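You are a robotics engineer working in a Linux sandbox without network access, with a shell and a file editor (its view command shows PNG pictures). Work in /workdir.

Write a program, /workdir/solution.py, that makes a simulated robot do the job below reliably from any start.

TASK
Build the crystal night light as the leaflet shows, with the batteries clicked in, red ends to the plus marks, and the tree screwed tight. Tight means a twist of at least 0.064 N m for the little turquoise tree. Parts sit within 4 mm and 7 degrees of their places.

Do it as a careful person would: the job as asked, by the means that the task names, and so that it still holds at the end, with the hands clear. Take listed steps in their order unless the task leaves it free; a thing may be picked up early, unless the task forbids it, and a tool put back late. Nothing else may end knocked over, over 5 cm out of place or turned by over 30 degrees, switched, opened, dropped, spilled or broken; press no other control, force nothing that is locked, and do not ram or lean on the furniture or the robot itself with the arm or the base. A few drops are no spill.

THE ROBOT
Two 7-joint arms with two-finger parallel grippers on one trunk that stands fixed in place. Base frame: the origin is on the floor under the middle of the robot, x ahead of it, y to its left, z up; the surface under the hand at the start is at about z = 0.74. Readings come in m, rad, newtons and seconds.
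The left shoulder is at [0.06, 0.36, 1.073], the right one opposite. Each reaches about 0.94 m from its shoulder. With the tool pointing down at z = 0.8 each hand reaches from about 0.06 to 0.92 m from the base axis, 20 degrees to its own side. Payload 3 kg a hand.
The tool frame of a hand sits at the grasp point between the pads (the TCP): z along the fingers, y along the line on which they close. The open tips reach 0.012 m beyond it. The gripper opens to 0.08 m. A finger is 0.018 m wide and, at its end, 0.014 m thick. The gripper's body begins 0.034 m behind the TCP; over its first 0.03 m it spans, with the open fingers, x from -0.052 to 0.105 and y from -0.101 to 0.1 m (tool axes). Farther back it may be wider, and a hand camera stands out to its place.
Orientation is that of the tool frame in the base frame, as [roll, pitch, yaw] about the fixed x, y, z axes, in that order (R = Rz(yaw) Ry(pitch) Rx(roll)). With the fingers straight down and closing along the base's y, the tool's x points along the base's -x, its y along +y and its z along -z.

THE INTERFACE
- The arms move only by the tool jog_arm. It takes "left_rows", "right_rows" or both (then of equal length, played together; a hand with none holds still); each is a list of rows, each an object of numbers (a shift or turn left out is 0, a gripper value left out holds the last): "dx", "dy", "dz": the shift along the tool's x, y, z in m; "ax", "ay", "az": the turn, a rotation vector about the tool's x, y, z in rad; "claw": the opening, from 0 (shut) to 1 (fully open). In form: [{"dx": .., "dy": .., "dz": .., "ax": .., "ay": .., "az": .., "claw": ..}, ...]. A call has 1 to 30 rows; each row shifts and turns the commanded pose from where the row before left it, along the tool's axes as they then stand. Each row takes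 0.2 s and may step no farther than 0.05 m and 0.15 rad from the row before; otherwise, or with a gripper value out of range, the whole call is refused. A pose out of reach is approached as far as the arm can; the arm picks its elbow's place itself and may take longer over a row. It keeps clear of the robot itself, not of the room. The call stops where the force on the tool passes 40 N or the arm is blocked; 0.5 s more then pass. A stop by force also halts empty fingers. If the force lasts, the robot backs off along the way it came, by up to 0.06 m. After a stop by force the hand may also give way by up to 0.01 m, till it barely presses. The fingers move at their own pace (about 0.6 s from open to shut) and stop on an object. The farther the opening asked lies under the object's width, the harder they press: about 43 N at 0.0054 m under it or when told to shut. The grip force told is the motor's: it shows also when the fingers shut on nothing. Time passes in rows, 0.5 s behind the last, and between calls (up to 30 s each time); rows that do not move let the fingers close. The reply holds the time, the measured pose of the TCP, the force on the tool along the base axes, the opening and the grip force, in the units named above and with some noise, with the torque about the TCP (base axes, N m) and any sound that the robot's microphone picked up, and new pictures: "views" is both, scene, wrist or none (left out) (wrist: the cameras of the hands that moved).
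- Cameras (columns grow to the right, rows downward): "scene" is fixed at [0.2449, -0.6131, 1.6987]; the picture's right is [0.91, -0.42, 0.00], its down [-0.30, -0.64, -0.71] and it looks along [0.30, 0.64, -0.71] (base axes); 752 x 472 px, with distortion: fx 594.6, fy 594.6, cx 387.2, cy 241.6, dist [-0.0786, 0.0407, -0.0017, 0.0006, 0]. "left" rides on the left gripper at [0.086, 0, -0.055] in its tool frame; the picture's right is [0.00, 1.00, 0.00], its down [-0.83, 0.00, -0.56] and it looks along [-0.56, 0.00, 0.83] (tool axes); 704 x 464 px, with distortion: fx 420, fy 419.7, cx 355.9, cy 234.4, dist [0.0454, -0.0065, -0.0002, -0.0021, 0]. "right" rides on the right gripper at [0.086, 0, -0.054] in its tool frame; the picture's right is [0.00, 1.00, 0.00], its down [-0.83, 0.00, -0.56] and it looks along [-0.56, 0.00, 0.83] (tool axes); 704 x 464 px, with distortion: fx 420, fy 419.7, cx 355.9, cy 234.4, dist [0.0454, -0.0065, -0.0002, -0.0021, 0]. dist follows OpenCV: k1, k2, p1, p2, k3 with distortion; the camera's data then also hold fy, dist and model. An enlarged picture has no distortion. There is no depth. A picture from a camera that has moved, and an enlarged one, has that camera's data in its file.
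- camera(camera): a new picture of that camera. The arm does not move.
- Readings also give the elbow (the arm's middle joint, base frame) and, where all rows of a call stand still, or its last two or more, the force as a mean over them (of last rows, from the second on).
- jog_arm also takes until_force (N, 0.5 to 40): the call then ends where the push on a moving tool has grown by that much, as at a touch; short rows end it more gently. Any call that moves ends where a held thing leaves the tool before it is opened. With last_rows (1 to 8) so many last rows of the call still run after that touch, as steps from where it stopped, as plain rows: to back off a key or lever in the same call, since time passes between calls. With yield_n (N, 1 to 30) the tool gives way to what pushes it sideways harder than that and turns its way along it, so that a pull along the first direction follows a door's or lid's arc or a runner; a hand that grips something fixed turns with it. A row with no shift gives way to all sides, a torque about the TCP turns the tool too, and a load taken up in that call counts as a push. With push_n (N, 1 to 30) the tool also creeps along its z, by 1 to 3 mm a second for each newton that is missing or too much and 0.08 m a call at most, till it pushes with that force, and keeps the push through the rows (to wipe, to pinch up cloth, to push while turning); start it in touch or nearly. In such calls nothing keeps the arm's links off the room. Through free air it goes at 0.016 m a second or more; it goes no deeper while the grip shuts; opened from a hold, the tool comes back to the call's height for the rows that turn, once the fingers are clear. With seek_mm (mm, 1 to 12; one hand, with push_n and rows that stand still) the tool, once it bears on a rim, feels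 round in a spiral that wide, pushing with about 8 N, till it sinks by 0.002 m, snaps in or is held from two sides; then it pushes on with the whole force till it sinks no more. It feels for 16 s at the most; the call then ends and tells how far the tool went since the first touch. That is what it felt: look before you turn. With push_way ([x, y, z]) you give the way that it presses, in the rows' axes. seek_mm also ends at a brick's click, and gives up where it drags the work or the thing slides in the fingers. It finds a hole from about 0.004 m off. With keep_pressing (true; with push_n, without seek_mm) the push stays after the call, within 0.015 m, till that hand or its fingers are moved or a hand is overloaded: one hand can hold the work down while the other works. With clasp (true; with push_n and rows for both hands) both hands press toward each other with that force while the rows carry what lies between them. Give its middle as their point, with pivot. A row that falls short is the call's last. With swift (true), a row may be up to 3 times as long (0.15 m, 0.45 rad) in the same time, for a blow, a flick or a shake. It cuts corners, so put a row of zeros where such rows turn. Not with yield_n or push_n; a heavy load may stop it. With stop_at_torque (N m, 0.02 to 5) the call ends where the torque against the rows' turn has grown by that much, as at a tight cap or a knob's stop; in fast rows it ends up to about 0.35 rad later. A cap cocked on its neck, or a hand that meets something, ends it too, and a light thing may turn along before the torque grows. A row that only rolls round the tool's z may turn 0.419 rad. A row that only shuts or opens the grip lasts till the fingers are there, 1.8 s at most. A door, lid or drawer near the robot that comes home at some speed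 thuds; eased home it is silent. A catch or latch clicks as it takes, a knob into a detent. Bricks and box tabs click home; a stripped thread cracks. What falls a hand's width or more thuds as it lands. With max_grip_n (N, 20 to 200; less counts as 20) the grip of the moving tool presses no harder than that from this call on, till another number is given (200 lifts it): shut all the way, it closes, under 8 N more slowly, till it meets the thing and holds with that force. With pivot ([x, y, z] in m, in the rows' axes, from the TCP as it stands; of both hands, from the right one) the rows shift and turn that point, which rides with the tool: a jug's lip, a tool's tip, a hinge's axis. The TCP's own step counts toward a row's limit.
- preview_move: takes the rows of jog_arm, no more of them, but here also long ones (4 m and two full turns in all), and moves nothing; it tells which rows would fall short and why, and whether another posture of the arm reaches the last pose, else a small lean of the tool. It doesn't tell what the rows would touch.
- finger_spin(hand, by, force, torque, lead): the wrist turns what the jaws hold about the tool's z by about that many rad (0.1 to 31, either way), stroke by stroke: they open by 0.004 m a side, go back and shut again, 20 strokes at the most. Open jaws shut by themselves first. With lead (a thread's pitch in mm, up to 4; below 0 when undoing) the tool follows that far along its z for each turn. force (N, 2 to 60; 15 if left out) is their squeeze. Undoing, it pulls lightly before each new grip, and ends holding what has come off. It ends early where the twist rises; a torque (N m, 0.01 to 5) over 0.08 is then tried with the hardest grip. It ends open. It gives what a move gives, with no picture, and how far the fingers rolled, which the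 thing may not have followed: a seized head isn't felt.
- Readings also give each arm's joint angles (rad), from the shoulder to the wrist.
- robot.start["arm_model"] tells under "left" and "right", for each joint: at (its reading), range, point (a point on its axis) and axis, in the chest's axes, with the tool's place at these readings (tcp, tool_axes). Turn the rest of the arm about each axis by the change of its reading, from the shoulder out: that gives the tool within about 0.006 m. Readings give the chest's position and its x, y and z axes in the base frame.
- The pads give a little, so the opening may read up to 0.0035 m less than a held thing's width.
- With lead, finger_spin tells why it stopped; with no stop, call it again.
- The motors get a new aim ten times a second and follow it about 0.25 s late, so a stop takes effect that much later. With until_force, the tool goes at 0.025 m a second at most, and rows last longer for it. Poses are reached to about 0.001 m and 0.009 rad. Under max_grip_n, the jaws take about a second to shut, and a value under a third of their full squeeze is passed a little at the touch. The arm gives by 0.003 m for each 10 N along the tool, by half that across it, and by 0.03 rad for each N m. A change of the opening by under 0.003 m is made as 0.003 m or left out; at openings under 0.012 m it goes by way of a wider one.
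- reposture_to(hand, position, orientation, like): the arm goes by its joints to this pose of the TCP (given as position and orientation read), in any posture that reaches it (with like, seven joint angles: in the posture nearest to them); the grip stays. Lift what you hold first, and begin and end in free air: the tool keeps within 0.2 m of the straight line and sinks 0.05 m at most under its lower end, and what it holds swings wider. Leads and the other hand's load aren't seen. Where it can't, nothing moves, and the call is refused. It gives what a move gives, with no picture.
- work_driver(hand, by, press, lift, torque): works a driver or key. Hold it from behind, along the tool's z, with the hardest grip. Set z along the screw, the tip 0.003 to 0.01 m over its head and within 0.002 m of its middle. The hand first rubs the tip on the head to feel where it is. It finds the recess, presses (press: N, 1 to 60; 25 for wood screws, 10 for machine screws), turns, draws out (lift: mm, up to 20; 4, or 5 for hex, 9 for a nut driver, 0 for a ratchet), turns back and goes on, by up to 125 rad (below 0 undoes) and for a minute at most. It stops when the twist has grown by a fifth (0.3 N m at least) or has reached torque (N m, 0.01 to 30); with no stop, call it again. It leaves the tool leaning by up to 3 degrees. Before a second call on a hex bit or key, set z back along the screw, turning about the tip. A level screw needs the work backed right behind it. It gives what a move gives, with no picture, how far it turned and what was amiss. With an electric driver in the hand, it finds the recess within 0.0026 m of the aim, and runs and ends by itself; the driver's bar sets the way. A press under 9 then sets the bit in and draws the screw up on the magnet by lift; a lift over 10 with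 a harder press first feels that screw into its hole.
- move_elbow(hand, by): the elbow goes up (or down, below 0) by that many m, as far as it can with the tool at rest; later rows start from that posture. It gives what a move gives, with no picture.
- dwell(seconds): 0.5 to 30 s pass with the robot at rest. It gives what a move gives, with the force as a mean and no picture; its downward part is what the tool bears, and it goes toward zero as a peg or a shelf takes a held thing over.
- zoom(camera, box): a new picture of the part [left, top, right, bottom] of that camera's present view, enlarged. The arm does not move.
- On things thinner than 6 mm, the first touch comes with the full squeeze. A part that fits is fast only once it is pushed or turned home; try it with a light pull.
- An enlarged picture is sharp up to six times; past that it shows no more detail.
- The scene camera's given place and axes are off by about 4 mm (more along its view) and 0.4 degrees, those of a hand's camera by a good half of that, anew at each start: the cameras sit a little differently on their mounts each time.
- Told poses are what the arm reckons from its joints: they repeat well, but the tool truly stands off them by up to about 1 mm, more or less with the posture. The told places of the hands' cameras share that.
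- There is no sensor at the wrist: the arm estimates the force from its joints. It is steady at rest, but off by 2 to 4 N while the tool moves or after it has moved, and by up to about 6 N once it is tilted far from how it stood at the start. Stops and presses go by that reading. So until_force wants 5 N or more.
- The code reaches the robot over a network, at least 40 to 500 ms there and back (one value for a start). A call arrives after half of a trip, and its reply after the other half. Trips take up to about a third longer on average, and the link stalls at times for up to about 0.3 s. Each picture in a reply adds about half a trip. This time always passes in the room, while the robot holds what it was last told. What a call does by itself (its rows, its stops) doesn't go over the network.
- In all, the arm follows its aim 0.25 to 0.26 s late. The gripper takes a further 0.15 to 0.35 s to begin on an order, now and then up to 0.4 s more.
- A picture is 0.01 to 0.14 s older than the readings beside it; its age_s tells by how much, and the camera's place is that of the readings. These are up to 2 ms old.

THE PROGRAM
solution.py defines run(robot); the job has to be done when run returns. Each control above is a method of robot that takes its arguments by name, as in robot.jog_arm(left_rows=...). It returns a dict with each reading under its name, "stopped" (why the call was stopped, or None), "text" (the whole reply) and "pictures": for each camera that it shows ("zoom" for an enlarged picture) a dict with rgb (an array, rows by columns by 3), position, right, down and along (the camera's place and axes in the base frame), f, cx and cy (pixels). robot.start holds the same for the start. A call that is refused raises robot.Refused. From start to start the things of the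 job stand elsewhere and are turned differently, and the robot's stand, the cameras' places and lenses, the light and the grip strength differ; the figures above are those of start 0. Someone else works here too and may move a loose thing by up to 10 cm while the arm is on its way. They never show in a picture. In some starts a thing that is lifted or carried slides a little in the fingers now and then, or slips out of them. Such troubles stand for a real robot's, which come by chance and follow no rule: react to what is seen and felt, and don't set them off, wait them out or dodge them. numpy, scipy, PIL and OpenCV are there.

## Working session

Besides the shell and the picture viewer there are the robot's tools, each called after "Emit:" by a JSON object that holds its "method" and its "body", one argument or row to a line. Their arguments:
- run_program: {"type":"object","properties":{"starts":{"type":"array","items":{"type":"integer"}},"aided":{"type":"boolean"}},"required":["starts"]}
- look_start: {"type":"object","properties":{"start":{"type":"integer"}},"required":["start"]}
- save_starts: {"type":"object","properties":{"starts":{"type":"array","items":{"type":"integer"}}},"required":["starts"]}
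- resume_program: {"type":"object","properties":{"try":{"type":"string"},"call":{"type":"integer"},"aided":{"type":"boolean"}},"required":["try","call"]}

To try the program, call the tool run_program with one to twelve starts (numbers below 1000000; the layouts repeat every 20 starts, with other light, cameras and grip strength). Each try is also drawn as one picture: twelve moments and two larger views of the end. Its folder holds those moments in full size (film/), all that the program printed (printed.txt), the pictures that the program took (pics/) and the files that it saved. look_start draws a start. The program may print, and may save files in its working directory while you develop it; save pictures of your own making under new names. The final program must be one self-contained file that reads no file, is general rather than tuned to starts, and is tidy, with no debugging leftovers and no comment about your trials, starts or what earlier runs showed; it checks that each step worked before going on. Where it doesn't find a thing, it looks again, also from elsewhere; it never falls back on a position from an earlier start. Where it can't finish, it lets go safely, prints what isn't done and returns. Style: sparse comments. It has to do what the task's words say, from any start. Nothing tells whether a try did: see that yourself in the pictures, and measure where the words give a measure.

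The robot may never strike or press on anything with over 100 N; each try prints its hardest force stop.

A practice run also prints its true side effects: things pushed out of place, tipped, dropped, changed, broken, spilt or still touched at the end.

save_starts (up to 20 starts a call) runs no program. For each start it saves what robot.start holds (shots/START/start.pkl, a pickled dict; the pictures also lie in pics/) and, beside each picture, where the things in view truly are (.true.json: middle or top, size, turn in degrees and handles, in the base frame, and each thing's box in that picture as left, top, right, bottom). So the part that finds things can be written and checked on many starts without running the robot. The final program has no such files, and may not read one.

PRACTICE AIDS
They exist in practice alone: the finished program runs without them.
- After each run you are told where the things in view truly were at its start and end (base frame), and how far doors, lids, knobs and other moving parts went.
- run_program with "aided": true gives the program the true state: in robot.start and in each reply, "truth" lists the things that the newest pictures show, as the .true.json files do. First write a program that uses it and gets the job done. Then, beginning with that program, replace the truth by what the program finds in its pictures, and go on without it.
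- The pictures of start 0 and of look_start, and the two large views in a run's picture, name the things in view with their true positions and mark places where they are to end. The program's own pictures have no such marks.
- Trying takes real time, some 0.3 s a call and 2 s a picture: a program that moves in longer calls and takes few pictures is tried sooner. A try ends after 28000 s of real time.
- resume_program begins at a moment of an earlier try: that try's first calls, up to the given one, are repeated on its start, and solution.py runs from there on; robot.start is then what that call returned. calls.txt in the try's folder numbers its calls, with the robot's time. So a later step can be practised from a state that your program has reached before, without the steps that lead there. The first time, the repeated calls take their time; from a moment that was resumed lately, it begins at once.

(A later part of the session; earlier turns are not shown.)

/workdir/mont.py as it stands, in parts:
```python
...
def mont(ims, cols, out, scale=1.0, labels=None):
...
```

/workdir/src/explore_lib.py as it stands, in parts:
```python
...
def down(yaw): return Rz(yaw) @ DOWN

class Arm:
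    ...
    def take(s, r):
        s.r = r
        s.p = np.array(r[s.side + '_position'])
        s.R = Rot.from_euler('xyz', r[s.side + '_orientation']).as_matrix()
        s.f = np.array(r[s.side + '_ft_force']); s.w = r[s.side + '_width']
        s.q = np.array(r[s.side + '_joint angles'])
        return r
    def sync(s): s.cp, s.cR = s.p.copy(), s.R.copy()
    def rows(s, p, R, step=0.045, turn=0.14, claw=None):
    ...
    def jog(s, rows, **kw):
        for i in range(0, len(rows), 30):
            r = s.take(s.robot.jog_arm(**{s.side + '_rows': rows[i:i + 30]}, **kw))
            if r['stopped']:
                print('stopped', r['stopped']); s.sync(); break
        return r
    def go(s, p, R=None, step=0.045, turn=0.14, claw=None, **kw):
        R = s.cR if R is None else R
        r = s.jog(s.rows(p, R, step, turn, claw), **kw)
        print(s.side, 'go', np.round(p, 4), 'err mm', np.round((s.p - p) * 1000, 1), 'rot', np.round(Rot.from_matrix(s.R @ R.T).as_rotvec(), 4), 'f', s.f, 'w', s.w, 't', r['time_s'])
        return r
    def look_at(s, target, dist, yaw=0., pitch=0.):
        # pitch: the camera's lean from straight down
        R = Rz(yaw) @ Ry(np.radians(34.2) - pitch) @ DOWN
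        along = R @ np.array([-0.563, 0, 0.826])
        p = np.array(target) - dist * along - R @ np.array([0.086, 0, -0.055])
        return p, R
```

Emit:
{"method": "run_program", "body": {
  "starts": [12],
  "aided": true
}}

```text
start 12: the program ran to its end; ended at 106 s after 90 calls; force stops 1, the hardest at 80 N; side effects: none; picture: runs/004_start12/film.png
truly, at the start (base frame, m): weighted lamp base middle [0.503, 0.209, 0.764], turned -14.0 degrees; green lamp board middle [0.434, 0.375, 0.746], turned 174.0 degrees; lamp cover middle [0.565, 0.373, 0.775], turned -97.0 degrees; rose quartz crystal middle [0.486, -0.075, 0.759], turned -115.0 degrees; rose quartz crystal middle [0.704, 0.175, 0.759], turned 77.0 degrees; rose quartz crystal middle [0.499, 0.082, 0.759], turned -88.0 degrees; rose quartz crystal middle [0.481, -0.132, 0.759], turned 62.0 degrees; clear case middle [0.768, 0.422, 0.822], turned 44.0 degrees; blue battery middle [0.613, -0.09, 0.747], turned -153.0 degrees; blue battery middle [0.684, -0.091, 0.747], turned 7.0 degrees; blue battery middle [0.65, 0.258, 0.747], turned 143.0 degrees; little turquoise tree middle [0.669, 0.088, 0.761], turned -125.0 degrees; green sign middle [0.681, -0.265, 0.779], turned -90.0 degrees; stand shelf middle [0.612, -0.265, 0.758], turned -90.0 degrees; shelf rest middle [0.561, -0.265, 0.754], turned -90.0 degrees; stand shelf middle [0.534, -0.265, 0.758], turned -90.0 degrees
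truly, at the end (base frame, m): weighted lamp base middle [0.504, 0.21, 0.764], turned -14.0 degrees; green lamp board middle [0.434, 0.375, 0.746], turned 174.0 degrees; lamp cover middle [0.565, 0.373, 0.775], turned -97.0 degrees; rose quartz crystal middle [0.486, -0.075, 0.759], turned -115.0 degrees; rose quartz crystal middle [0.704, 0.175, 0.759], turned 77.0 degrees; rose quartz crystal middle [0.499, 0.082, 0.759], turned -88.0 degrees; rose quartz crystal middle [0.481, -0.132, 0.759], turned 62.0 degrees; clear case middle [0.768, 0.422, 0.822], turned 44.0 degrees; blue battery middle [0.613, -0.09, 0.747], turned -153.0 degrees; blue battery middle [0.684, -0.091, 0.747], turned 7.0 degrees; blue battery middle [0.65, 0.258, 0.747], turned 143.0 degrees; little turquoise tree middle [0.669, 0.088, 0.761], turned -125.0 degrees; crystal block middle [0.606, 0.0, 0.748], turned -90.0 degrees; battery rest middle [0.476, 0.025, 0.748], turned -90.0 degrees; leaflet middle [0.87, 0.104, 0.873], turned -94.0 degrees; stand shelf middle [0.456, -0.265, 0.758], turned -90.0 degrees
.6] w 0.08 t 67.0
cover3 [-1.424 -1.299  1.799  2.178  0.885  1.065  1.002] [0.0942, 0.0418, 1.1401]
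left go [0.5352 0.3809 0.9503] err mm [ 46.2   1.3 -41.7] rot [0.0064 0.2188 0.0052] f [ 0.4 -1.2  0.3] w 0.08 t 70.5
case0 [-1.721 -0.668  1.834  2.436  1.351  0.426 -0.77 ] [0.17, 0.1611, 1.3079]
left go [0.6064 0.3467 1.0234] err mm [ 61.7   2.  -59. ] rot [0.0044 0.2206 0.0075] f [ 0.1 -1.3  1.4] w 0.08 t 73.2
case1 [-1.939 -0.881  1.777  1.93   0.853  1.103 -0.061] [0.227, 0.151, 1.261]
left go [0.7152 0.4127 1.0856] err mm [ 49.8  -9.6 -90.8] rot [0.039  0.1261 0.0526] f [ 0.5 -1.1  1.3] w 0.08 t 76.3
case2 [-2.848 -1.192  2.033  0.651  0.895  1.974 -0.065] [0.3749, 0.342, 1.156]
left go [0.5 0.2 1. ] err mm [ 51.2 -17.1 -71.6] rot [0.0401 0.1251 0.0518] f [-0.3 -0.4  1.5] w 0.08 t 79.8
left go [0.7088 0.088  0.9371] err mm [ -7.7  21.7 -77.5] rot [ 0.0402 -0.0335  0.0461] f [-0.4 -1.9  1.2] w 0.08 t 82.0
tree0 [-2.576 -1.396  2.178  0.513  1.031  2.007  0.22 ] [0.366, 0.2459, 1.0811]
left go [0.5604 0.164  0.8835] err mm [-10.2  17.2 -78.3] rot [ 0.043  -0.029   0.0493] f [0.6 1.2 1.3] w 0.08 t 86.1
tree1 [-1.426 -1.115  1.944  2.37   2.016  0.813 -1.449] [0.0931, 0.0549, 1.185]
left go [0.65   0.1956 0.9047] err mm [-12.2  20.4 -74.6] rot [ 0.0429 -0.0277  0.046 ] f [ 0.5 -1.5  1.1] w 0.08 t 89.1
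tree2 [-1.789 -1.187  1.852  2.026  1.583  1.222 -2.016] [0.2029, 0.083, 1.17]
left go [0.5 0.1 1. ] err mm [-10.1   9.7 -83.1] rot [ 0.0443 -0.0299  0.0493] f [ 1.1 -0.8  1.4] w 0.08 t 93.2
left go [0.5389 0.082  0.9151] err mm [ -6.5  15.3 -82.7] rot [ 0.0418 -0.0303  0.0489] f [ 1.3 -0.1  2. ] w 0.08 t 95.0
crystal0 [-1.752 -1.211  1.89   1.721  1.115  1.772 -0.145] [0.192, 0.074, 1.16]
left go [0.3744 0.082  0.8611] err mm [ -5.2  10.3 -87.6] rot [ 0.0391 -0.036   0.0466] f [0.3 0.1 2.4] w 0.08 t 99.0
crystal1 [-0.815 -1.126  2.189  2.543  1.93   0.295 -0.225] [-0.1009, 0.091, 1.1661]
stopped stopped in row 5 (left hand): the force on the tool passed its limit at 80 N (the readings are from after the stop); the commanded pose is now the measured one
left go [0.6898 0.258  0.9231] err mm [-228.9 -111.  -125.9] rot [ 0.0677 -0.8175  0.0286] f [-1.  -0.9  6.3] w 0.08 t 101.7
battery0 [-1.173 -1.038  1.963  2.473  1.541  0.698 -0.356] [0.018, 0.0648, 1.2061]
left go [0.5867 0.2049 0.9075] err mm [-1.5 -1.3  0. ] rot [-0.0001 -0.0024 -0.0057] f [-0.2  0.6  1.8] w 0.08 t 104.6
battery1 [-1.499 -1.051  1.705  2.175  1.162  1.082  0.279] [0.122, 0.0751, 1.221]
```

```bash
cd /workdir; head -45 runs/004_start12/printed.txt | cut -c1-140
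```

```text
right go [ 0.4  -0.45  1.1 ] err mm [-0.2  0.  -0.5] rot [ 0.002 -0.003 -0.001] f [ 0.1 -0.1  0.5] w 0.08 t 2.2
left go [0.5429 0.209  0.9301] err mm [ 0.3 -0.4  0.1] rot [0.0013 0.0021 0.0007] f [ 1.  -1.1  1.8] w 0.08 t 4.1
base0 [0.115 0.398 0.147 1.874 0.094 1.452 0.232] [0.255, 0.3249, 1.333]
left go [0.4432 0.209  0.924 ] err mm [ 0.5 -0.3  0.4] rot [-0.0016 -0.0015 -0.0036] f [ 0.2 -0.5  0.5] w 0.08 t 7.1
base1 [ 0.178 -0.145  0.204  2.67   0.058  0.618  0.328] [0.0909, 0.3378, 1.3969]
left go [0.3751 0.209  0.8772] err mm [ 0.1 -0.1 -0.3] rot [-0.0032 -0.0058 -0.0001] f [ 1.2 -0.1  1.2] w 0.08 t 12.0
base2 [-0.682 -0.618  1.688  2.866  1.862  0.192 -0.737] [-0.0361, 0.176, 1.325]
left go [0.4456 0.1406 0.9096] err mm [ 0.7 -0.9  0.4] rot [0.0022 0.0002 0.0002] f [-0.7 -1.2  1.8] w 0.08 t 15.3
base3 [-0.935 -0.871  1.588  2.522  0.97   0.871  0.784] [-0.018, 0.1159, 1.2751]
left go [0.5116 0.2327 0.9329] err mm [ 0.8  0.2 -0.1] rot [-0.0027  0.0025 -0.0049] f [0.4 0.4 2.8] w 0.08 t 18.5
base4 [-1.618 -0.464  1.688  2.34   1.031  1.232  0.642] [0.149, 0.214, 1.3511]
left go [0.4456 0.2774 0.9096] err mm [ 0.9 -0.3 -0. ] rot [-0.0015 -0.0005 -0.004 ] f [ 1.9 -1.  -0.3] w 0.08 t 23.6
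base5 [-0.824 -0.367  1.127  2.765  0.906  0.56  -1.354] [0.0601, 0.2499, 1.381]
stopped stopped in row 7 (left hand): the arm was blocked (forearm on something outside); the commanded pose is now the measured one
left go [0.5252 0.335  0.8772] err mm [-2.8 -4.1  2.8] rot [0.0253 0.0057 0.0409] f [1.9 0.4 3.2] w 0.08 t 27.0
base6 [-0.991  0.25   0.93   2.454  0.405  0.679 -2.1  ] [0.1839, 0.429, 1.3669]
left go [0.4986 0.1841 0.9329] err mm [ 0.6  0.5 -0.4] rot [ 0.0028 -0.0037  0.002 ] f [-0.9 -0.6  0.7] w 0.08 t 30.2
base7 [-0.403  0.161  0.939  2.327 -0.71   1.052 -0.733] [0.177, 0.3371, 1.377]
left go [0.5614 0.258  0.9168] err mm [-0.1  0.3 -0.3] rot [ 0.0009 -0.0035  0.    ] f [-0.4 -1.   0.7] w 0.08 t 33.5
base8 [-0.86   0.3    1.042  2.299 -0.265  0.768 -2.07 ] [0.2012, 0.4147, 1.3629]
left go [0.5626 0.2038 0.924 ] err mm [ 0.7  0.6 -0.7] rot [0.0056 0.     0.0073] f [-1.3 -0.1  1.3] w 0.08 t 36.5
base9 [-0.827  0.363  1.133  2.274 -0.492  0.766 -2.578] [0.2131, 0.416, 1.356]
left go [0.4631 0.209  0.9301] err mm [-0.2  0.7 -1.4] rot [ 0.003  -0.0071  0.004 ] f [ 1.1 -0.2  1.5] w 0.08 t 39.5
base10 [-0.754 -0.286  1.299  2.922  0.262 -0.215 -2.803] [0.0648, 0.255, 1.3821]
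left go [0.5 0.3 1. ] err mm [-0.8  1.2 -0.2] rot [-0.      0.0006  0.0072] f [-0.8  0.   1.8] w 0.08 t 43.8
left go [0.4738 0.375  0.9221] err mm [-0.4 -0.1 -1.1] rot [0.003  0.0021 0.0086] f [-0.3 -1.1  1.7] w 0.08 t 46.8
board0 [-1.873 -0.784  1.744  2.183  0.585  1.536 -0.557] [0.2069, 0.1611, 1.2872]
left go [0.3126 0.375  0.8796] err mm [36.7 -0.1  8.5] rot [0.0014 0.217  0.002 ] f [ 0.3 -0.6  2. ] w 0.08 t 49.9
board1 [-0.969 -1.054  1.346  3.032  1.414  0.99  -0.909] [-0.0238, 0.096, 1.2449]
left go [0.3966 0.2723 0.8897] err mm [ 37.8   0.8 -11.3] rot [0.0086 0.2224 0.0094] f [-1.2 -1.8  0.1] w 0.08 t 53.5
board2 [-1.18  -1.262  1.6    2.548  1.115  1.276  0.721] [0.0212, 0.049, 1.1669]
left go [0.6048 0.373  0.9611] err mm [ 47.7   1.8 -57.4] rot [ 0.0012  0.2221 -0.0006] f [ 1.  -0.8  1.1] w 0.08 t 57.5
cover0 [-2.637 -1.185  2.138  1.049  0.646  2.093 -0.389] [0.3647, 0.2721, 1.151]
left go [0.4823 0.373  0.9455] err mm [ 47.3   1.4 -30.1] rot [0.0028 0.2162 0.0075] f [ 2.  -1.7  2.1] w 0.08 t 60.4
cover1 [-1.707 -0.819  1.637  2.332  0.915  1.129 -0.665] [0.1729, 0.1389, 1.2851]
left go [0.4167 0.373  0.8879] err mm [ 35.4   0.7 -14.3] rot [0.0052 0.2179 0.0086] f [-0.8 -1.2  0.2] w 0.08 t 63.4
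cover2 [-1.339 -0.689  1.616  2.777  1.712  0.538 -1.199] [0.0931, 0.143, 1.3141]
left go [0.5143 0.2336 0.8879] err mm [ 35.    1.2 -35.9] rot [0.0094 0.2161 0.0128] f [-0.1 -0.2 -1.6] w 0.08 t 67.0
cover3 [-1.424 -1.299  1.799  2.178  0.885  1.065  1.002] [0.0942, 0.0418, 1.1401]
left go [0.5352 0.3809 0.9503] err mm [ 46.2   1.3 -41.7] rot [0.0064 0.2188 0.0052] f [ 0.4 -1.2  0.3] w 0.08 t 70.5
case0 [-1.721 -0.668  1.834  2.436  1.351  0.426 -0.77 ] [0.17, 0.1611, 1.3079]
left go [0.6064 0.3467 1.0234] err mm [ 61.7   2.  -59. ] rot [0.0044 0.2206 0.0075] f [ 0.1 -1.3  1.4] w 0.08 t 73.2
case1 [-1.939 -0.881  1.777  1.93   0.853  1.103 -0.061] [0.227, 0.151, 1.261]
left go [0.7152 0.4127 1.0856] err mm [ 49.8  -9.6 -90.8] rot [0.039  0.1261 0.0526] f [ 0.5 -1.1  1.3] w 0.08 t 76.3
case2 [-2.848 -1.192  2.033  0.651  0.895  1.974 -0.065] [0.3749, 0.342, 1.156]
```

```bash
cd /workdir; python3 -c "
import pickle,mont
P=pickle.load(open('runs/004_start12/pics.pkl','rb'))
k=['base0','base2','base3','base6','base8','base9']
mont.mont([P[i]['rgb'][...,::-1] for i in k],2,'tmp/a.jpg',1,k)
k=['board1','board2','cover2','cover3','case0','case1','tree1','crystal1']
mont.mont([P[i]['rgb'][...,::-1] for i in k],2,'tmp/b.jpg',0.8,k)
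"
```

```text
(no output)
```

View /workdir/tmp/a.jpg

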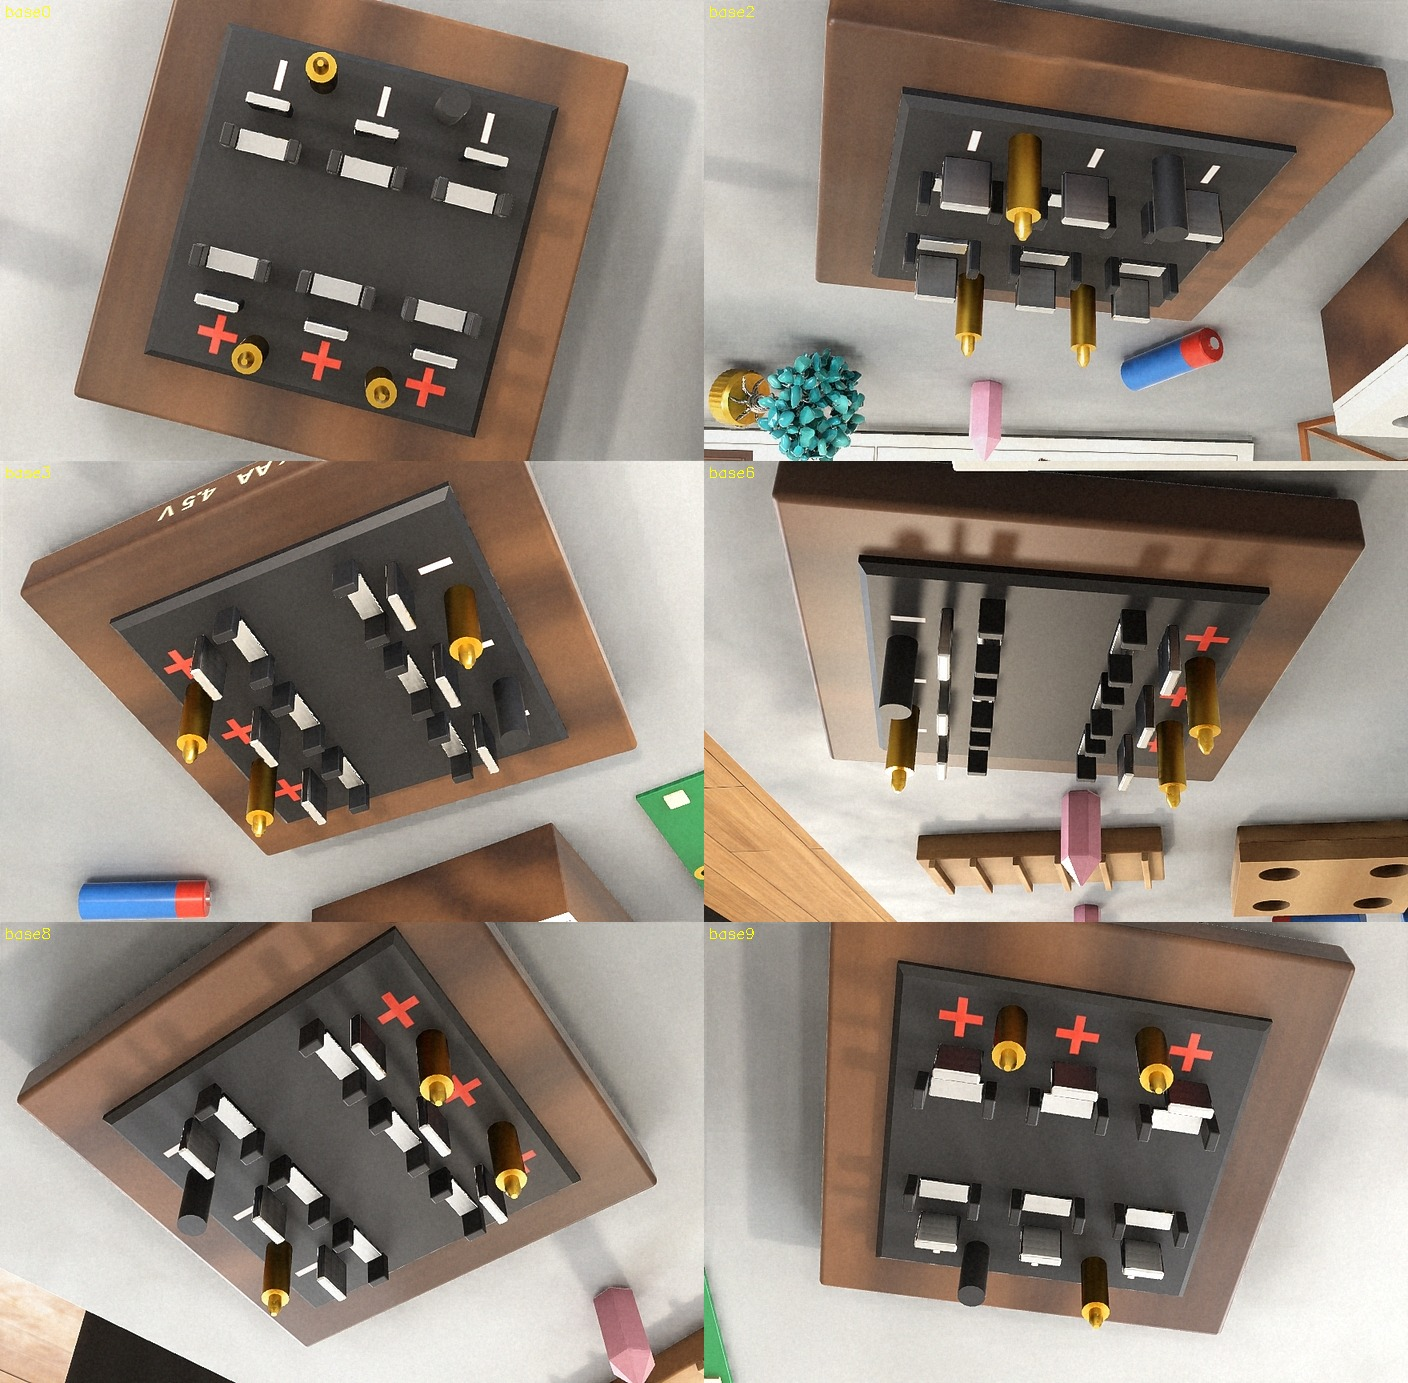

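View /workdir/tmp/b.jpg

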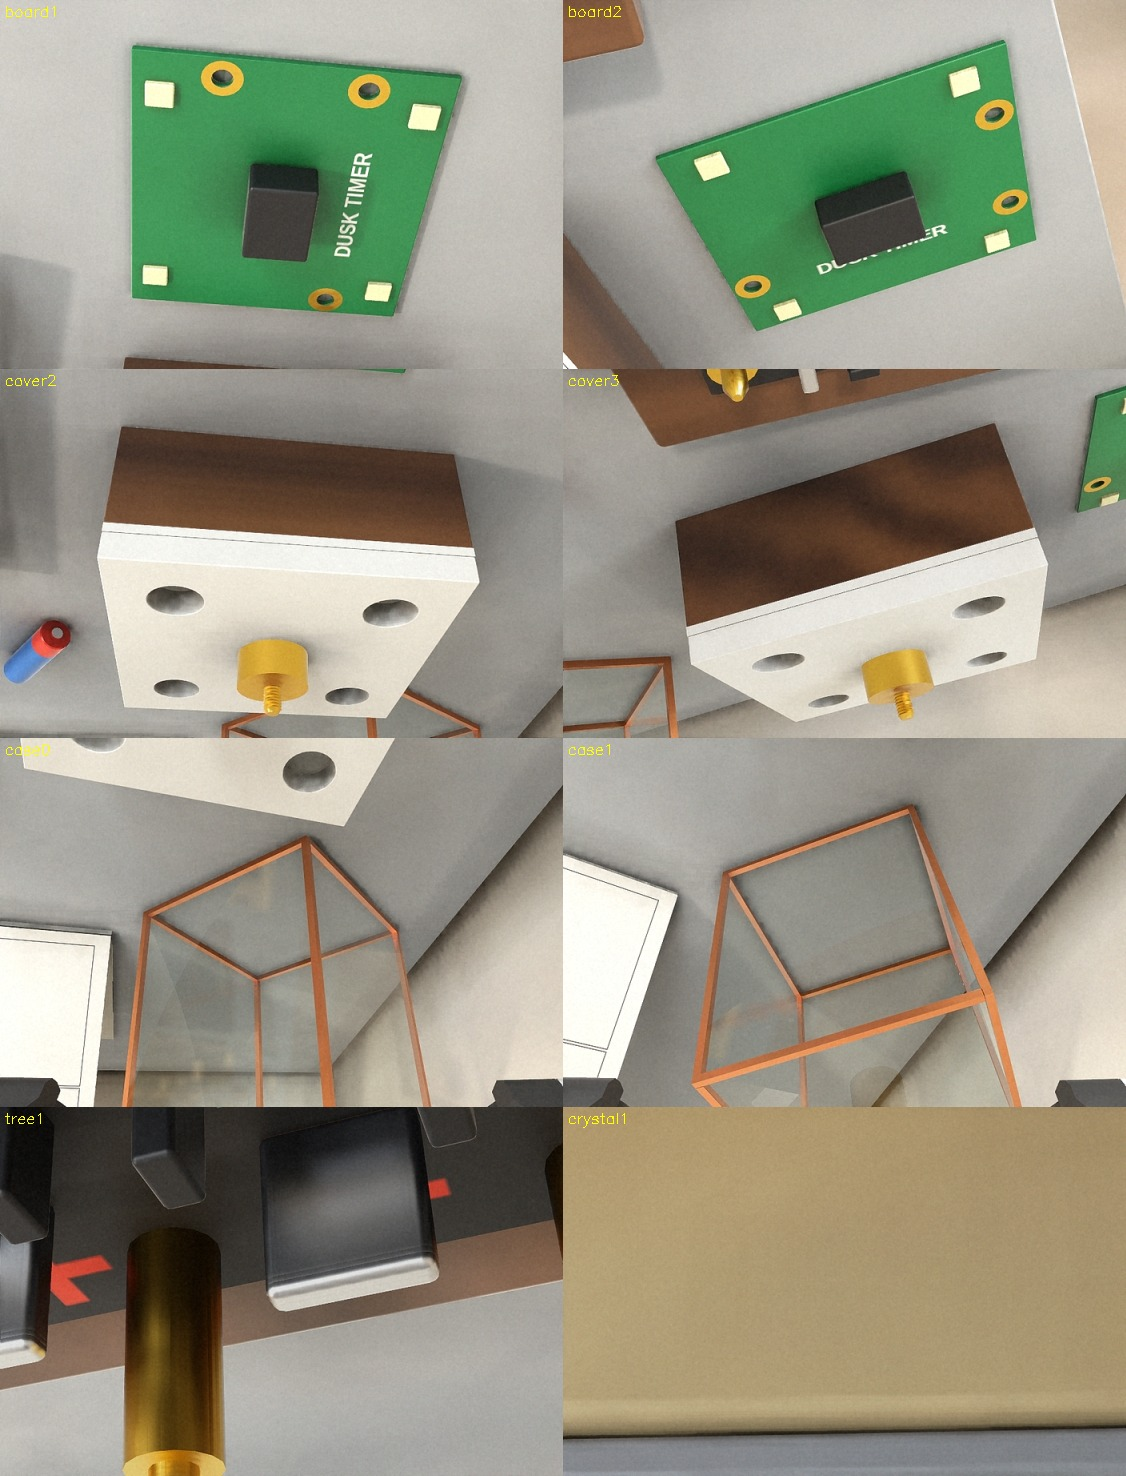

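```bash
cd /workdir; cat > tmp/ba.py <<'E'
import pickle, numpy as np, cv2
from scipy.optimize import least_squares
from scipy.spatial.transform import Rotation as Rot
np.set_printoptions(precision=2,suppress=True,linewidth=150)
P=pickle.load(open('runs/004_start12/pics.pkl','rb'))
def cam(p,d):
    R=np.column_stack([p['right'],p['down'],p['along']]); t=np.array(p['position'])
    return R@Rot.from_rotvec(d[3:6]).as_matrix(), t+R@d[:3]
def proj(p,d,X):
    R,t=cam(p,d); c=(X-t)@R
    return np.stack([p['f']*c[...,0]/c[...,2]+p['cx'],p['f']*c[...,1]/c[...,2]+p['cy']],-1)
def back(p,d,uv,z):
    R,t=cam(p,d); r=R@np.array([(uv[0]-p['cx'])/p['f'],(uv[1]-p['cy'])/p['f'],1]); return t+r*(z-t[2])/r[2]
if __name__=='__main__':
    d=np.zeros(6)
    X0=[back(P['base0'],d,u,0.760) for u in [(217,334),(321,360),(425,387),(281,75),(384,101),(488,128)]]
    obs=[]
    for i in range(11):
        p=P['base%d'%i]; im=p['rgb'].astype(float)
        for kind,m in enumerate([(im[...,0]-im[...,1]>70)&(im[...,1]<1.5*im[...,2]+10),(im.min(2)>170)]):
            n,l,st,c=cv2.connectedComponentsWithStats(m.astype(np.uint8))
            for j in range(3*kind,3*kind+3):
                u=proj(p,d,X0[j]); k=np.argmin(np.linalg.norm(c-u,axis=1))
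                R,t=cam(p,d); v=X0[j]-t; D=v@R[:,2]
                area=st[k,4]*(D/p['f'])**2/abs(v[2]/D)*1e6
                ok=np.linalg.norm(c[k]-u)<25 and ((36<area<48) if kind==0 else (12<area<19))
                print(i,j,c[k]-u,round(area,1),ok)
                if ok: obs.append((i,j,c[k]))
    def res(x):
        X=x[6:].reshape(-1,3)
        return np.concatenate([proj(P['base%d'%i],x[:6],X[j])-u for i,j,u in obs])
    r=least_squares(res,np.r_[d,np.ravel(X0)],loss='soft_l1',x_scale=1e-3)
    print(r.x[:6]*1000); print(r.x[6:].reshape(-1,3)*1000)
    e=r.fun.reshape(-1,2)
    for i in range(11): print(i,[e[k].round(1).tolist() for k,o in enumerate(obs) if o[0]==i])
    np.save('tmp/d12.npy',r.x[:6])
E
python3 tmp/ba.py | tail -50
```

```text
5 4 [-0.74  3.19] 16.5 True
5 5 [-1.98  3.37] 17.0 True
6 0 [-4.7   5.42] 17.4 False
6 1 [-3.65  3.96] 38.6 True
6 2 [-2.65  4.15] 50.4 False
6 3 [5.56 0.05] 0.2 False
6 4 [8.48 4.42] 5.5 False
6 5 [-2.39  4.58] 15.3 True
7 0 [-2.13 -2.94] 52.4 False
7 1 [-1.7  -2.74] 52.9 False
7 2 [-2.15 -2.88] 52.7 False
7 3 [-1.86 -1.78] 17.8 True
7 4 [-1.47 -2.51] 17.2 True
7 5 [-2.07 -2.02] 17.4 True
8 0 [ 7.41 -4.26] 8.8 False
8 1 [-1.   1.6] 42.1 True
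8 2 [-4.34  1.61] 51.0 False
8 3 [-3.2   1.94] 17.7 True
8 4 [-4.73  2.24] 13.8 True
8 5 [  1.88 -10.4 ] 0.1 False
9 0 [-5.4   2.61] 51.6 False
9 1 [-4.86  2.24] 52.1 False
9 2 [-4.87  2.86] 51.9 False
9 3 [6.68 7.56] 42.1 False
9 4 [0.59 6.51] 41.4 False
9 5 [-4.64  6.21] 41.0 False
10 0 [-5.64 -0.69] 51.1 False
10 1 [-5.17 -0.91] 51.7 False
10 2 [-5.18 -0.46] 51.5 False
10 3 [-4.42 -0.66] 17.4 True
10 4 [-4.92 -1.08] 16.2 True
10 5 [-4.37 -0.42] 16.5 True
[ 0.84  0.48  4.61  1.35 -0.53  7.22]
[[529.44 169.68 766.18]
 [540.24 201.13 761.75]
 [576.31 214.99 750.21]
 [460.47 190.55 761.51]
 [467.99 219.41 761.7 ]
 [475.52 248.25 761.73]]
0 [[0.3, 0.2], [0.2, 0.1], [0.2, 0.1]]
1 [[0.1, -0.2], [0.1, 0.1], [-0.1, 0.2]]
2 [[-0.0, 0.1], [-0.1, 0.2], [-0.6, -0.1]]
3 [[-0.0, -0.0], [-0.5, -0.3], [-0.2, -0.8]]
4 [[0.2, -0.1], [0.3, -0.1], [0.1, -0.2]]
5 [[1.8, 1.0], [0.4, -0.2], [0.9, -0.2]]
6 [[1.4, -0.2], [-0.3, 0.2]]
7 [[-0.8, 0.1], [-0.9, 0.2], [-0.7, 0.2]]
8 [[-1.8, 0.7], [-0.4, -0.0], [0.8, -0.2]]
9 []
10 [[0.1, -0.0], [0.0, -0.0], [-0.1, -0.3]]
```

```bash
cd /workdir; sed -i 's/(36<area<48)/(49.5<area<55)/; s/(12<area<19)/(15.8<area<19)/; s/^\( *\)print(i,j,c\[k\]-u.*$/\1pass/' tmp/ba.py; python3 tmp/ba.py; python3 -c "
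import pickle,mont,cv2,numpy as np
P=pickle.load(open('runs/004_start12/pics.pkl','rb'))
a,b=P['base0'],P['base0f']
K=np.array([[b['f'],0,b['cx']],[0,b['fy'],b['cy']],[0,0,1]]);K2=np.array([[a['f'],0,a['cx']],[0,a['f'],a['cy']],[0,0,1]])
u=cv2.undistort(b['rgb'],K,b['dist'],None,K2)
g=lambda x:cv2.GaussianBlur(x.astype(np.float32).mean(2),(0,0),2)
print(cv2.phaseCorrelate(g(u[:460]),g(a['rgb'][:460])),a['rgb'].shape,a['f'],a['cx'],a['cy'], b['f'])
W=np.eye(2,3,dtype=np.float32); print(cv2.findTransformECC(g(u[:460]),g(a['rgb'][:460]),W,cv2.MOTION_AFFINE)[1]@[352,230,1]-[352,230],W)
cv2.imwrite('tmp/a.png',P['base1f']['rgb'][...,::-1])
"
```

```text
[-0.03  0.42 -7.2   1.14  2.68 -0.59]
[[534.34 171.16 761.5 ]
 [541.93 201.43 761.49]
 [549.56 231.86 761.63]
 [458.64 189.29 761.52]
 [466.25 219.52 761.55]
 [473.83 249.78 761.59]]
0 [[0.2, 0.4], [0.2, 0.3], [0.4, 0.3], [0.3, 0.3], [0.2, 0.3], [0.2, 0.2]]
1 [[0.2, 0.1], [0.1, 0.1], [-0.0, 0.1]]
2 [[-0.2, 0.2], [-0.4, 0.2], [-0.6, 0.2]]
3 [[-0.5, 0.1], [-0.2, -0.3]]
4 [[0.2, -0.3], [0.2, -0.3], [0.2, -0.4], [0.3, -0.1], [0.3, -0.3], [0.3, -0.4]]
5 [[0.6, -0.3], [1.0, -0.3]]
6 [[0.1, -0.4]]
7 [[-0.2, 0.1], [-0.3, 0.2], [-0.4, 0.3], [-0.5, 0.1], [-0.6, 0.2], [-0.6, 0.1]]
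8 [[-0.1, 0.3], [-0.2, -0.2]]
9 [[-0.4, 0.0], [-0.4, 0.0], [-0.4, 0.2]]
10 [[0.3, -0.2], [0.3, -0.3], [0.1, -0.3], [0.2, -0.2], [0.2, -0.1], [0.0, -0.0]]
((0.24443693004417355, 0.2222930328310042), 0.660104534626007) (461, 704, 3) 919.0 350.9 232.2 420.0
[0.38238292 0.56634875] [[ 9.9441099e-01 -4.2253789e-05  2.3594322e+00]
 [ 3.4749046e-06  9.9827045e-01  9.6292162e-01]]
```

```bash
cd /workdir; cat > tmp/zz.py <<'E'
import pickle,cv2,numpy as np
np.set_printoptions(precision=3,suppress=True,linewidth=170)
def cmp(a,b):
    K=np.array([[b['f'],0,b['cx']],[0,b['fy'],b['cy']],[0,0,1]]);K2=np.array([[a['f'],0,a['cx']],[0,a['f'],a['cy']],[0,0,1]])
    h,w=a['rgb'].shape[:2]
    mx,my=cv2.initUndistortRectifyMap(K,b['dist'],None,K2,(w,h),cv2.CV_32FC1)
    u=cv2.remap(b['rgb'],mx,my,cv2.INTER_CUBIC)
    g=lambda x:cv2.GaussianBlur(x.astype(np.float32).mean(2),(0,0),2)
    A,B=g(a['rgb']),g(u)
    pts=cv2.goodFeaturesToTrack(A,200,0.01,15)
    q,st,_=cv2.calcOpticalFlowPyrLK(A.astype(np.uint8),B.astype(np.uint8),pts,None,winSize=(25,25))
    pts=pts[:,0];d=q[:,0]-pts
    M=np.c_[(pts-[w/2,h/2])/1000,np.ones(len(pts))]
    keep=np.ones(len(M),bool)
    for _ in range(4):
        c=np.linalg.lstsq(M[keep],d[keep],rcond=None)[0]; e=np.linalg.norm(M@c-d,axis=1); keep=e<2.5*np.median(e)
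    print(a['rgb'].shape,a['f'],a['cx'],a['cy'],c.T.ravel(),np.median(e),a['position']-b['position'])
P=pickle.load(open('runs/004_start12/pics.pkl','rb'))
cmp(P['base0'],P['base0f']);cmp(P['base1'],P['base1f']);print(P['base0f']['dist'],P['base0f']['cx'],P['base0f']['cy'],P['base0f']['fy'])
P=pickle.load(open('runs/002_start4/pics.pkl','rb'))
for i in range(4): cmp(P['leaf%d'%i],P['leaf'])
for n in ['base','cover','tree']: cmp(P[n+'vz'],P[n+'v'])
print(P['leaf']['dist'],P['leaf']['cx'],P['leaf']['cy'],P['leaf']['fy'])
for s in range(20):
    d=pickle.load(open(f'shots/{s}/start.pkl','rb'))
    print(s,[ (p['rgb'].shape[:2],p['f'],p['fy'],p['cx'],p['cy'],p['dist'][:2]) for p in [d['pictures']['left']]], d['pictures']['left']['position']-d['left_position'],d['pictures']['left']['along'])
E
python3 tmp/zz.py
```

```text
(461, 704, 3) 919.0 350.9 232.2 [ 19.751 -28.916   1.775 -25.526 -23.689  -3.634] 23.25846022127584 [0. 0. 0.]
(461, 704, 3) 919.0 350.9 232.2 [-68.013 -39.275  -0.993  77.856 364.489   8.733] 57.175527764560734 [-0.  0.  0.]
[ 0.045 -0.006 -0.    -0.002  0.   ] 355.9 234.4 419.7
(461, 704, 3) 976.9 682.9 470.7 [-1.788 -0.809 -0.217 -0.866 -0.919 -0.561] 1.3141115790805944 [0. 0. 0.]
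(461, 704, 3) 976.9 44.7 470.7 [ 0.197  0.144 -0.425  1.584 -0.393 -0.788] 1.4408227731546566 [0. 0. 0.]
(461, 704, 3) 970.6 680.8 148.5 [-1.004 -0.09  -0.212  1.268 -0.08  -0.826] 1.5476557285505947 [0. 0. 0.]
(461, 704, 3) 970.6 46.8 148.5 [ 0.205 -1.016 -0.41   0.668  1.381 -0.621] 1.6106629871288631 [0. 0. 0.]
(461, 704, 3) 808.7 350.8 231.0 [ -8.617  -2.303  -0.481  -1.188 -14.154   0.252] 4.799720901293616 [ 0.  0. -0.]
(461, 704, 3) 808.7 350.8 231.0 [-1.245  1.222 -0.216  0.88  -1.812 -0.107] 1.626612071999161 [ 0.  0. -0.]
(461, 704, 3) 808.7 350.8 231.0 [-1.503  0.534 -2.924  0.702 -1.823 -2.527] 1.4548081856287862 [-0.001 -0.     0.   ]
[ 0.045 -0.006 -0.    -0.002  0.   ] 355.9 234.4 419.7
0 [((464, 704), 420.0, 419.7, 355.9, 234.4, array([ 0.045, -0.006]))] [-0.086 -0.001  0.054] [ 0.564 -0.001 -0.826]
1 [((464, 704), 420.0, 419.7, 355.9, 234.4, array([ 0.045, -0.006]))] [-0.085  0.     0.054] [ 0.562 -0.    -0.827]
2 [((464, 704), 420.0, 419.7, 355.9, 234.4, array([ 0.045, -0.006]))] [-0.087 -0.001  0.053] [ 0.564  0.001 -0.826]
3 [((464, 704), 420.0, 419.7, 355.9, 234.4, array([ 0.045, -0.006]))] [-0.086  0.     0.054] [ 0.561 -0.001 -0.828]
4 [((464, 704), 420.0, 419.7, 355.9, 234.4, array([ 0.045, -0.006]))] [-0.086  0.     0.054] [ 0.562  0.001 -0.827]
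5 [((464, 704), 420.0, 419.7, 355.9, 234.4, array([ 0.045, -0.006]))] [-0.086 -0.001  0.053] [ 0.562 -0.001 -0.827]
6 [((464, 704), 420.0, 419.7, 355.9, 234.4, array([ 0.045, -0.006]))] [-0.087  0.     0.054] [ 0.565 -0.002 -0.825]
7 [((464, 704), 420.0, 419.7, 355.9, 234.4, array([ 0.045, -0.006]))] [-0.085  0.001  0.054] [ 0.563  0.001 -0.827]
8 [((464, 704), 420.0, 419.7, 355.9, 234.4, array([ 0.045, -0.006]))] [-0.086 -0.001  0.054] [ 0.563 -0.001 -0.826]
9 [((464, 704), 420.0, 419.7, 355.9, 234.4, array([ 0.045, -0.006]))] [-0.086  0.     0.054] [ 0.563 -0.    -0.827]
10 [((464, 704), 420.0, 419.7, 355.9, 234.4, array([ 0.045, -0.006]))] [-0.085  0.001  0.054] [ 0.562 -0.    -0.827]
11 [((464, 704), 420.0, 419.7, 355.9, 234.4, array([ 0.045, -0.006]))] [-0.086  0.001  0.054] [ 0.563 -0.001 -0.827]
12 [((464, 704), 420.0, 419.7, 355.9, 234.4, array([ 0.045, -0.006]))] [-0.084  0.001  0.054] [ 0.563  0.001 -0.827]
13 [((464, 704), 420.0, 419.7, 355.9, 234.4, array([ 0.045, -0.006]))] [-0.085 -0.001  0.054] [ 0.562  0.003 -0.827]
14 [((464, 704), 420.0, 419.7, 355.9, 234.4, array([ 0.045, -0.006]))] [-0.087  0.     0.054] [ 0.562  0.002 -0.827]
15 [((464, 704), 420.0, 419.7, 355.9, 234.4, array([ 0.045, -0.006]))] [-0.085  0.     0.054] [ 0.562 -0.001 -0.827]
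16 [((464, 704), 420.0, 419.7, 355.9, 234.4, array([ 0.045, -0.006]))] [-0.087  0.     0.054] [ 0.564  0.    -0.826]
17 [((464, 704), 420.0, 419.7, 355.9, 234.4, array([ 0.045, -0.006]))] [-0.085  0.001  0.054] [ 0.56  -0.003 -0.829]
18 [((464, 704), 420.0, 419.7, 355.9, 234.4, array([ 0.045, -0.006]))] [-0.086 -0.001  0.054] [ 0.562  0.    -0.827]
19 [((464, 704), 420.0, 419.7, 355.9, 234.4, array([ 0.045, -0.006]))] [-0.086  0.001  0.054] [ 0.562  0.002 -0.827]
```

```bash
cd /workdir; python3 - <<'E'
import re
s=open('tmp/zz.py').read()
s=s.replace("A,B=g(a['rgb']),g(u)","A,B=g(a['rgb']),g(u); B=np.interp(B,np.percentile(B,np.arange(101)),np.percentile(A,np.arange(101)))")
s=s[:s.index('for s in range(20)')]
open('tmp/zz.py','w').write(s)
E
python3 tmp/zz.py
```

```text
(461, 704, 3) 919.0 350.9 232.2 [ 0.479  0.005 -0.419  0.352  0.999 -0.653] 0.48208956041331635 [0. 0. 0.]
(461, 704, 3) 919.0 350.9 232.2 [-0.93  -1.157 -0.321  0.497 -0.309 -0.758] 0.8386108105535017 [-0.  0.  0.]
[ 0.045 -0.006 -0.    -0.002  0.   ] 355.9 234.4 419.7
(461, 704, 3) 976.9 682.9 470.7 [-0.443 -0.232 -0.453  0.143 -0.743 -0.665] 0.16303715248071293 [0. 0. 0.]
(461, 704, 3) 976.9 44.7 470.7 [ 0.355 -0.028 -0.415  0.354 -0.236 -0.596] 0.17269601941692841 [0. 0. 0.]
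(461, 704, 3) 970.6 680.8 148.5 [-0.014 -0.169 -0.378  0.231 -0.519 -0.795] 0.219318698732471 [0. 0. 0.]
(461, 704, 3) 970.6 46.8 148.5 [ 0.037 -0.071 -0.487  0.311 -0.429 -0.664] 0.20441591594652225 [0. 0. 0.]
(461, 704, 3) 808.7 350.8 231.0 [-0.896  0.456 -0.179 -0.152 -2.028  0.462] 0.4853187916864165 [ 0.  0. -0.]
(461, 704, 3) 808.7 350.8 231.0 [-0.037  0.751 -0.088  0.633 -0.59  -0.098] 0.8247135579808559 [ 0.  0. -0.]
(461, 704, 3) 808.7 350.8 231.0 [-0.098  1.236 -2.965  0.436 -1.022 -2.73 ] 0.7065281767168643 [-0.001 -0.     0.   ]
[ 0.045 -0.006 -0.    -0.002  0.   ] 355.9 234.4 419.7
```

```bash
cd /workdir; python3 - <<'E'
s=open('src/explore_lib.py').read()
s=s.replace("        return r\n    def look_at","        if np.linalg.norm(s.p - p) > 0.004: s.sync()\n        return r\n    def look_at")
s+='''    def repo(s, p, R, like=None):
        kw = {} if like is None else dict(like=[float(v) for v in like])
        try:
            r = s.take(s.robot.reposture_to(hand=s.side, position=[float(v) for v in p], orientation=[float(v) for v in Rot.from_matrix(R).as_euler('xyz')], **kw))
        except s.robot.Refused as e:
            print('refused', p, e); return None
        print('repo', np.round(p, 4), 'err mm', np.round((s.p - p) * 1000, 1), np.round(Rot.from_matrix(s.R @ R.T).as_rotvec(), 4), s.q, r[s.side + '_elbow'], r['time_s'], r['stopped'], '|', r['text'].split('\\n')[0][:200])
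        s.cp, s.cR = np.array(p, float), R
        return r
'''
open('src/explore_lib.py','w').write(s)
E
cat > src/e3.py <<'E'
def run(robot):
    things = robot.start['truth']
    L = Arm(robot, 'left'); Rr = Arm(robot, 'right')
    pics = {}
    def get(n): return [t for t in things if n in t['name']]
    def snap(A, name, z):
        w, h = 352 / z, 232 / z
        d = robot.camera(camera=A.side)['pictures'][A.side] if z == 1 else robot.zoom(camera=A.side, box=[int(356 - w), int(234 - h), int(356 + w), int(234 + h)])['pictures']['zoom']
        d['tp'], d['tR'], d['q'] = L.p, L.R, L.q
        pics[name] = d
    p, R = Rr.look_at([0.5, 0.2, 1.05], 0.5, np.pi / 2, np.pi / 2)
    Rr.go(p, R); Rr.jog([{}, {}])
    for i, yaw in enumerate([0, -90, 90]):
        L.go([0.5, 0.2, 1.0], down(np.radians(yaw)), claw=[1, 0.25, 1][i]); L.jog([{}, {}, {}])
        snap(Rr, 'hand%d' % i, 1.6)
        if i == 1:
            snap(L, 'fing', 1)
            d = robot.zoom(camera='right', box=[306, 160, 406, 226])['pictures']['zoom']; d['tp'], d['tR'], d['q'] = L.p, L.R, L.q; pics['handz'] = d
    Rr.go([0.40, -0.45, 1.1], down(0))
    like = [0.2, 0.2, 0, 2.1, 0, 1.0, 0.2]
    def shot(name, c, dist, yaw, pitch, z=2.0):
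        p, R = L.look_at(c, dist, np.radians(yaw), np.radians(pitch))
        like[6] = 0.3 + np.radians(yaw)
        if L.repo(p, R, like) is None: return
        L.jog([{}, {}])
        snap(L, name, z)
    c = np.array(get('base')[0]['centre'])
    for i, (yaw, pitch, dist) in enumerate([(0, 34.2, 0.36), (0, 34.2, 0.18), (0, 0, 0.17), (0, 0, 0.36), (-90, 10, 0.36), (-90, 10, 0.18), (-170, 34.2, 0.18), (-170, 34.2, 0.36), (70, 34.2, 0.2)]):
        shot('base%d' % (i + 11), c, dist, yaw, pitch, dist / 0.13)
    L.go([0.5, 0.2, 1.05], down(0))
    c = np.array(get('case')[0]['centre'])
    for i, (yaw, pitch, dist) in enumerate([(10, 70, 0.36), (25, 50, 0.36), (10, 30, 0.36)]):
        shot('case%d' % i, c + [0, 0, 0.01], dist, yaw, pitch, 1.3)
    c = np.array(get('tree')[0]['centre'])
    for i, (yaw, pitch) in enumerate([(0, 0), (-35, 60), (-80, 50), (55, 60)]):
        shot('tree%d' % i, c, 0.27, yaw, pitch, 3.5)
    c = np.array([0.499, 0.082, 0.759])
    for i, (yaw, pitch) in enumerate([(0, 0), (20, 62)]):
        shot('crystal%d' % i, c, 0.25, yaw, pitch, 6)
    c = np.array([0.650, 0.258, 0.747])
    for i, (yaw, pitch) in enumerate([(0, 0), (40, 40)]):
        shot('battery%d' % i, c, 0.27, yaw, pitch, 5)
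    L.repo([0.6, 0.12, 0.9], down(0), like[:6] + [0.3])
    L.go([0.6, 0.12, 0.83], down(0), claw=0)
    print(robot.preview_move(left_rows=[dict(dx=0.4, dy=0.25)])['text'])
    print(robot.preview_move(left_rows=[dict(dx=0.36, dy=0.25)]))
    pickle.dump(pics, open('pics.pkl', 'wb'))
E
cat src/explore_lib.py src/e3.py > solution.py
```

```text
(no output)
```

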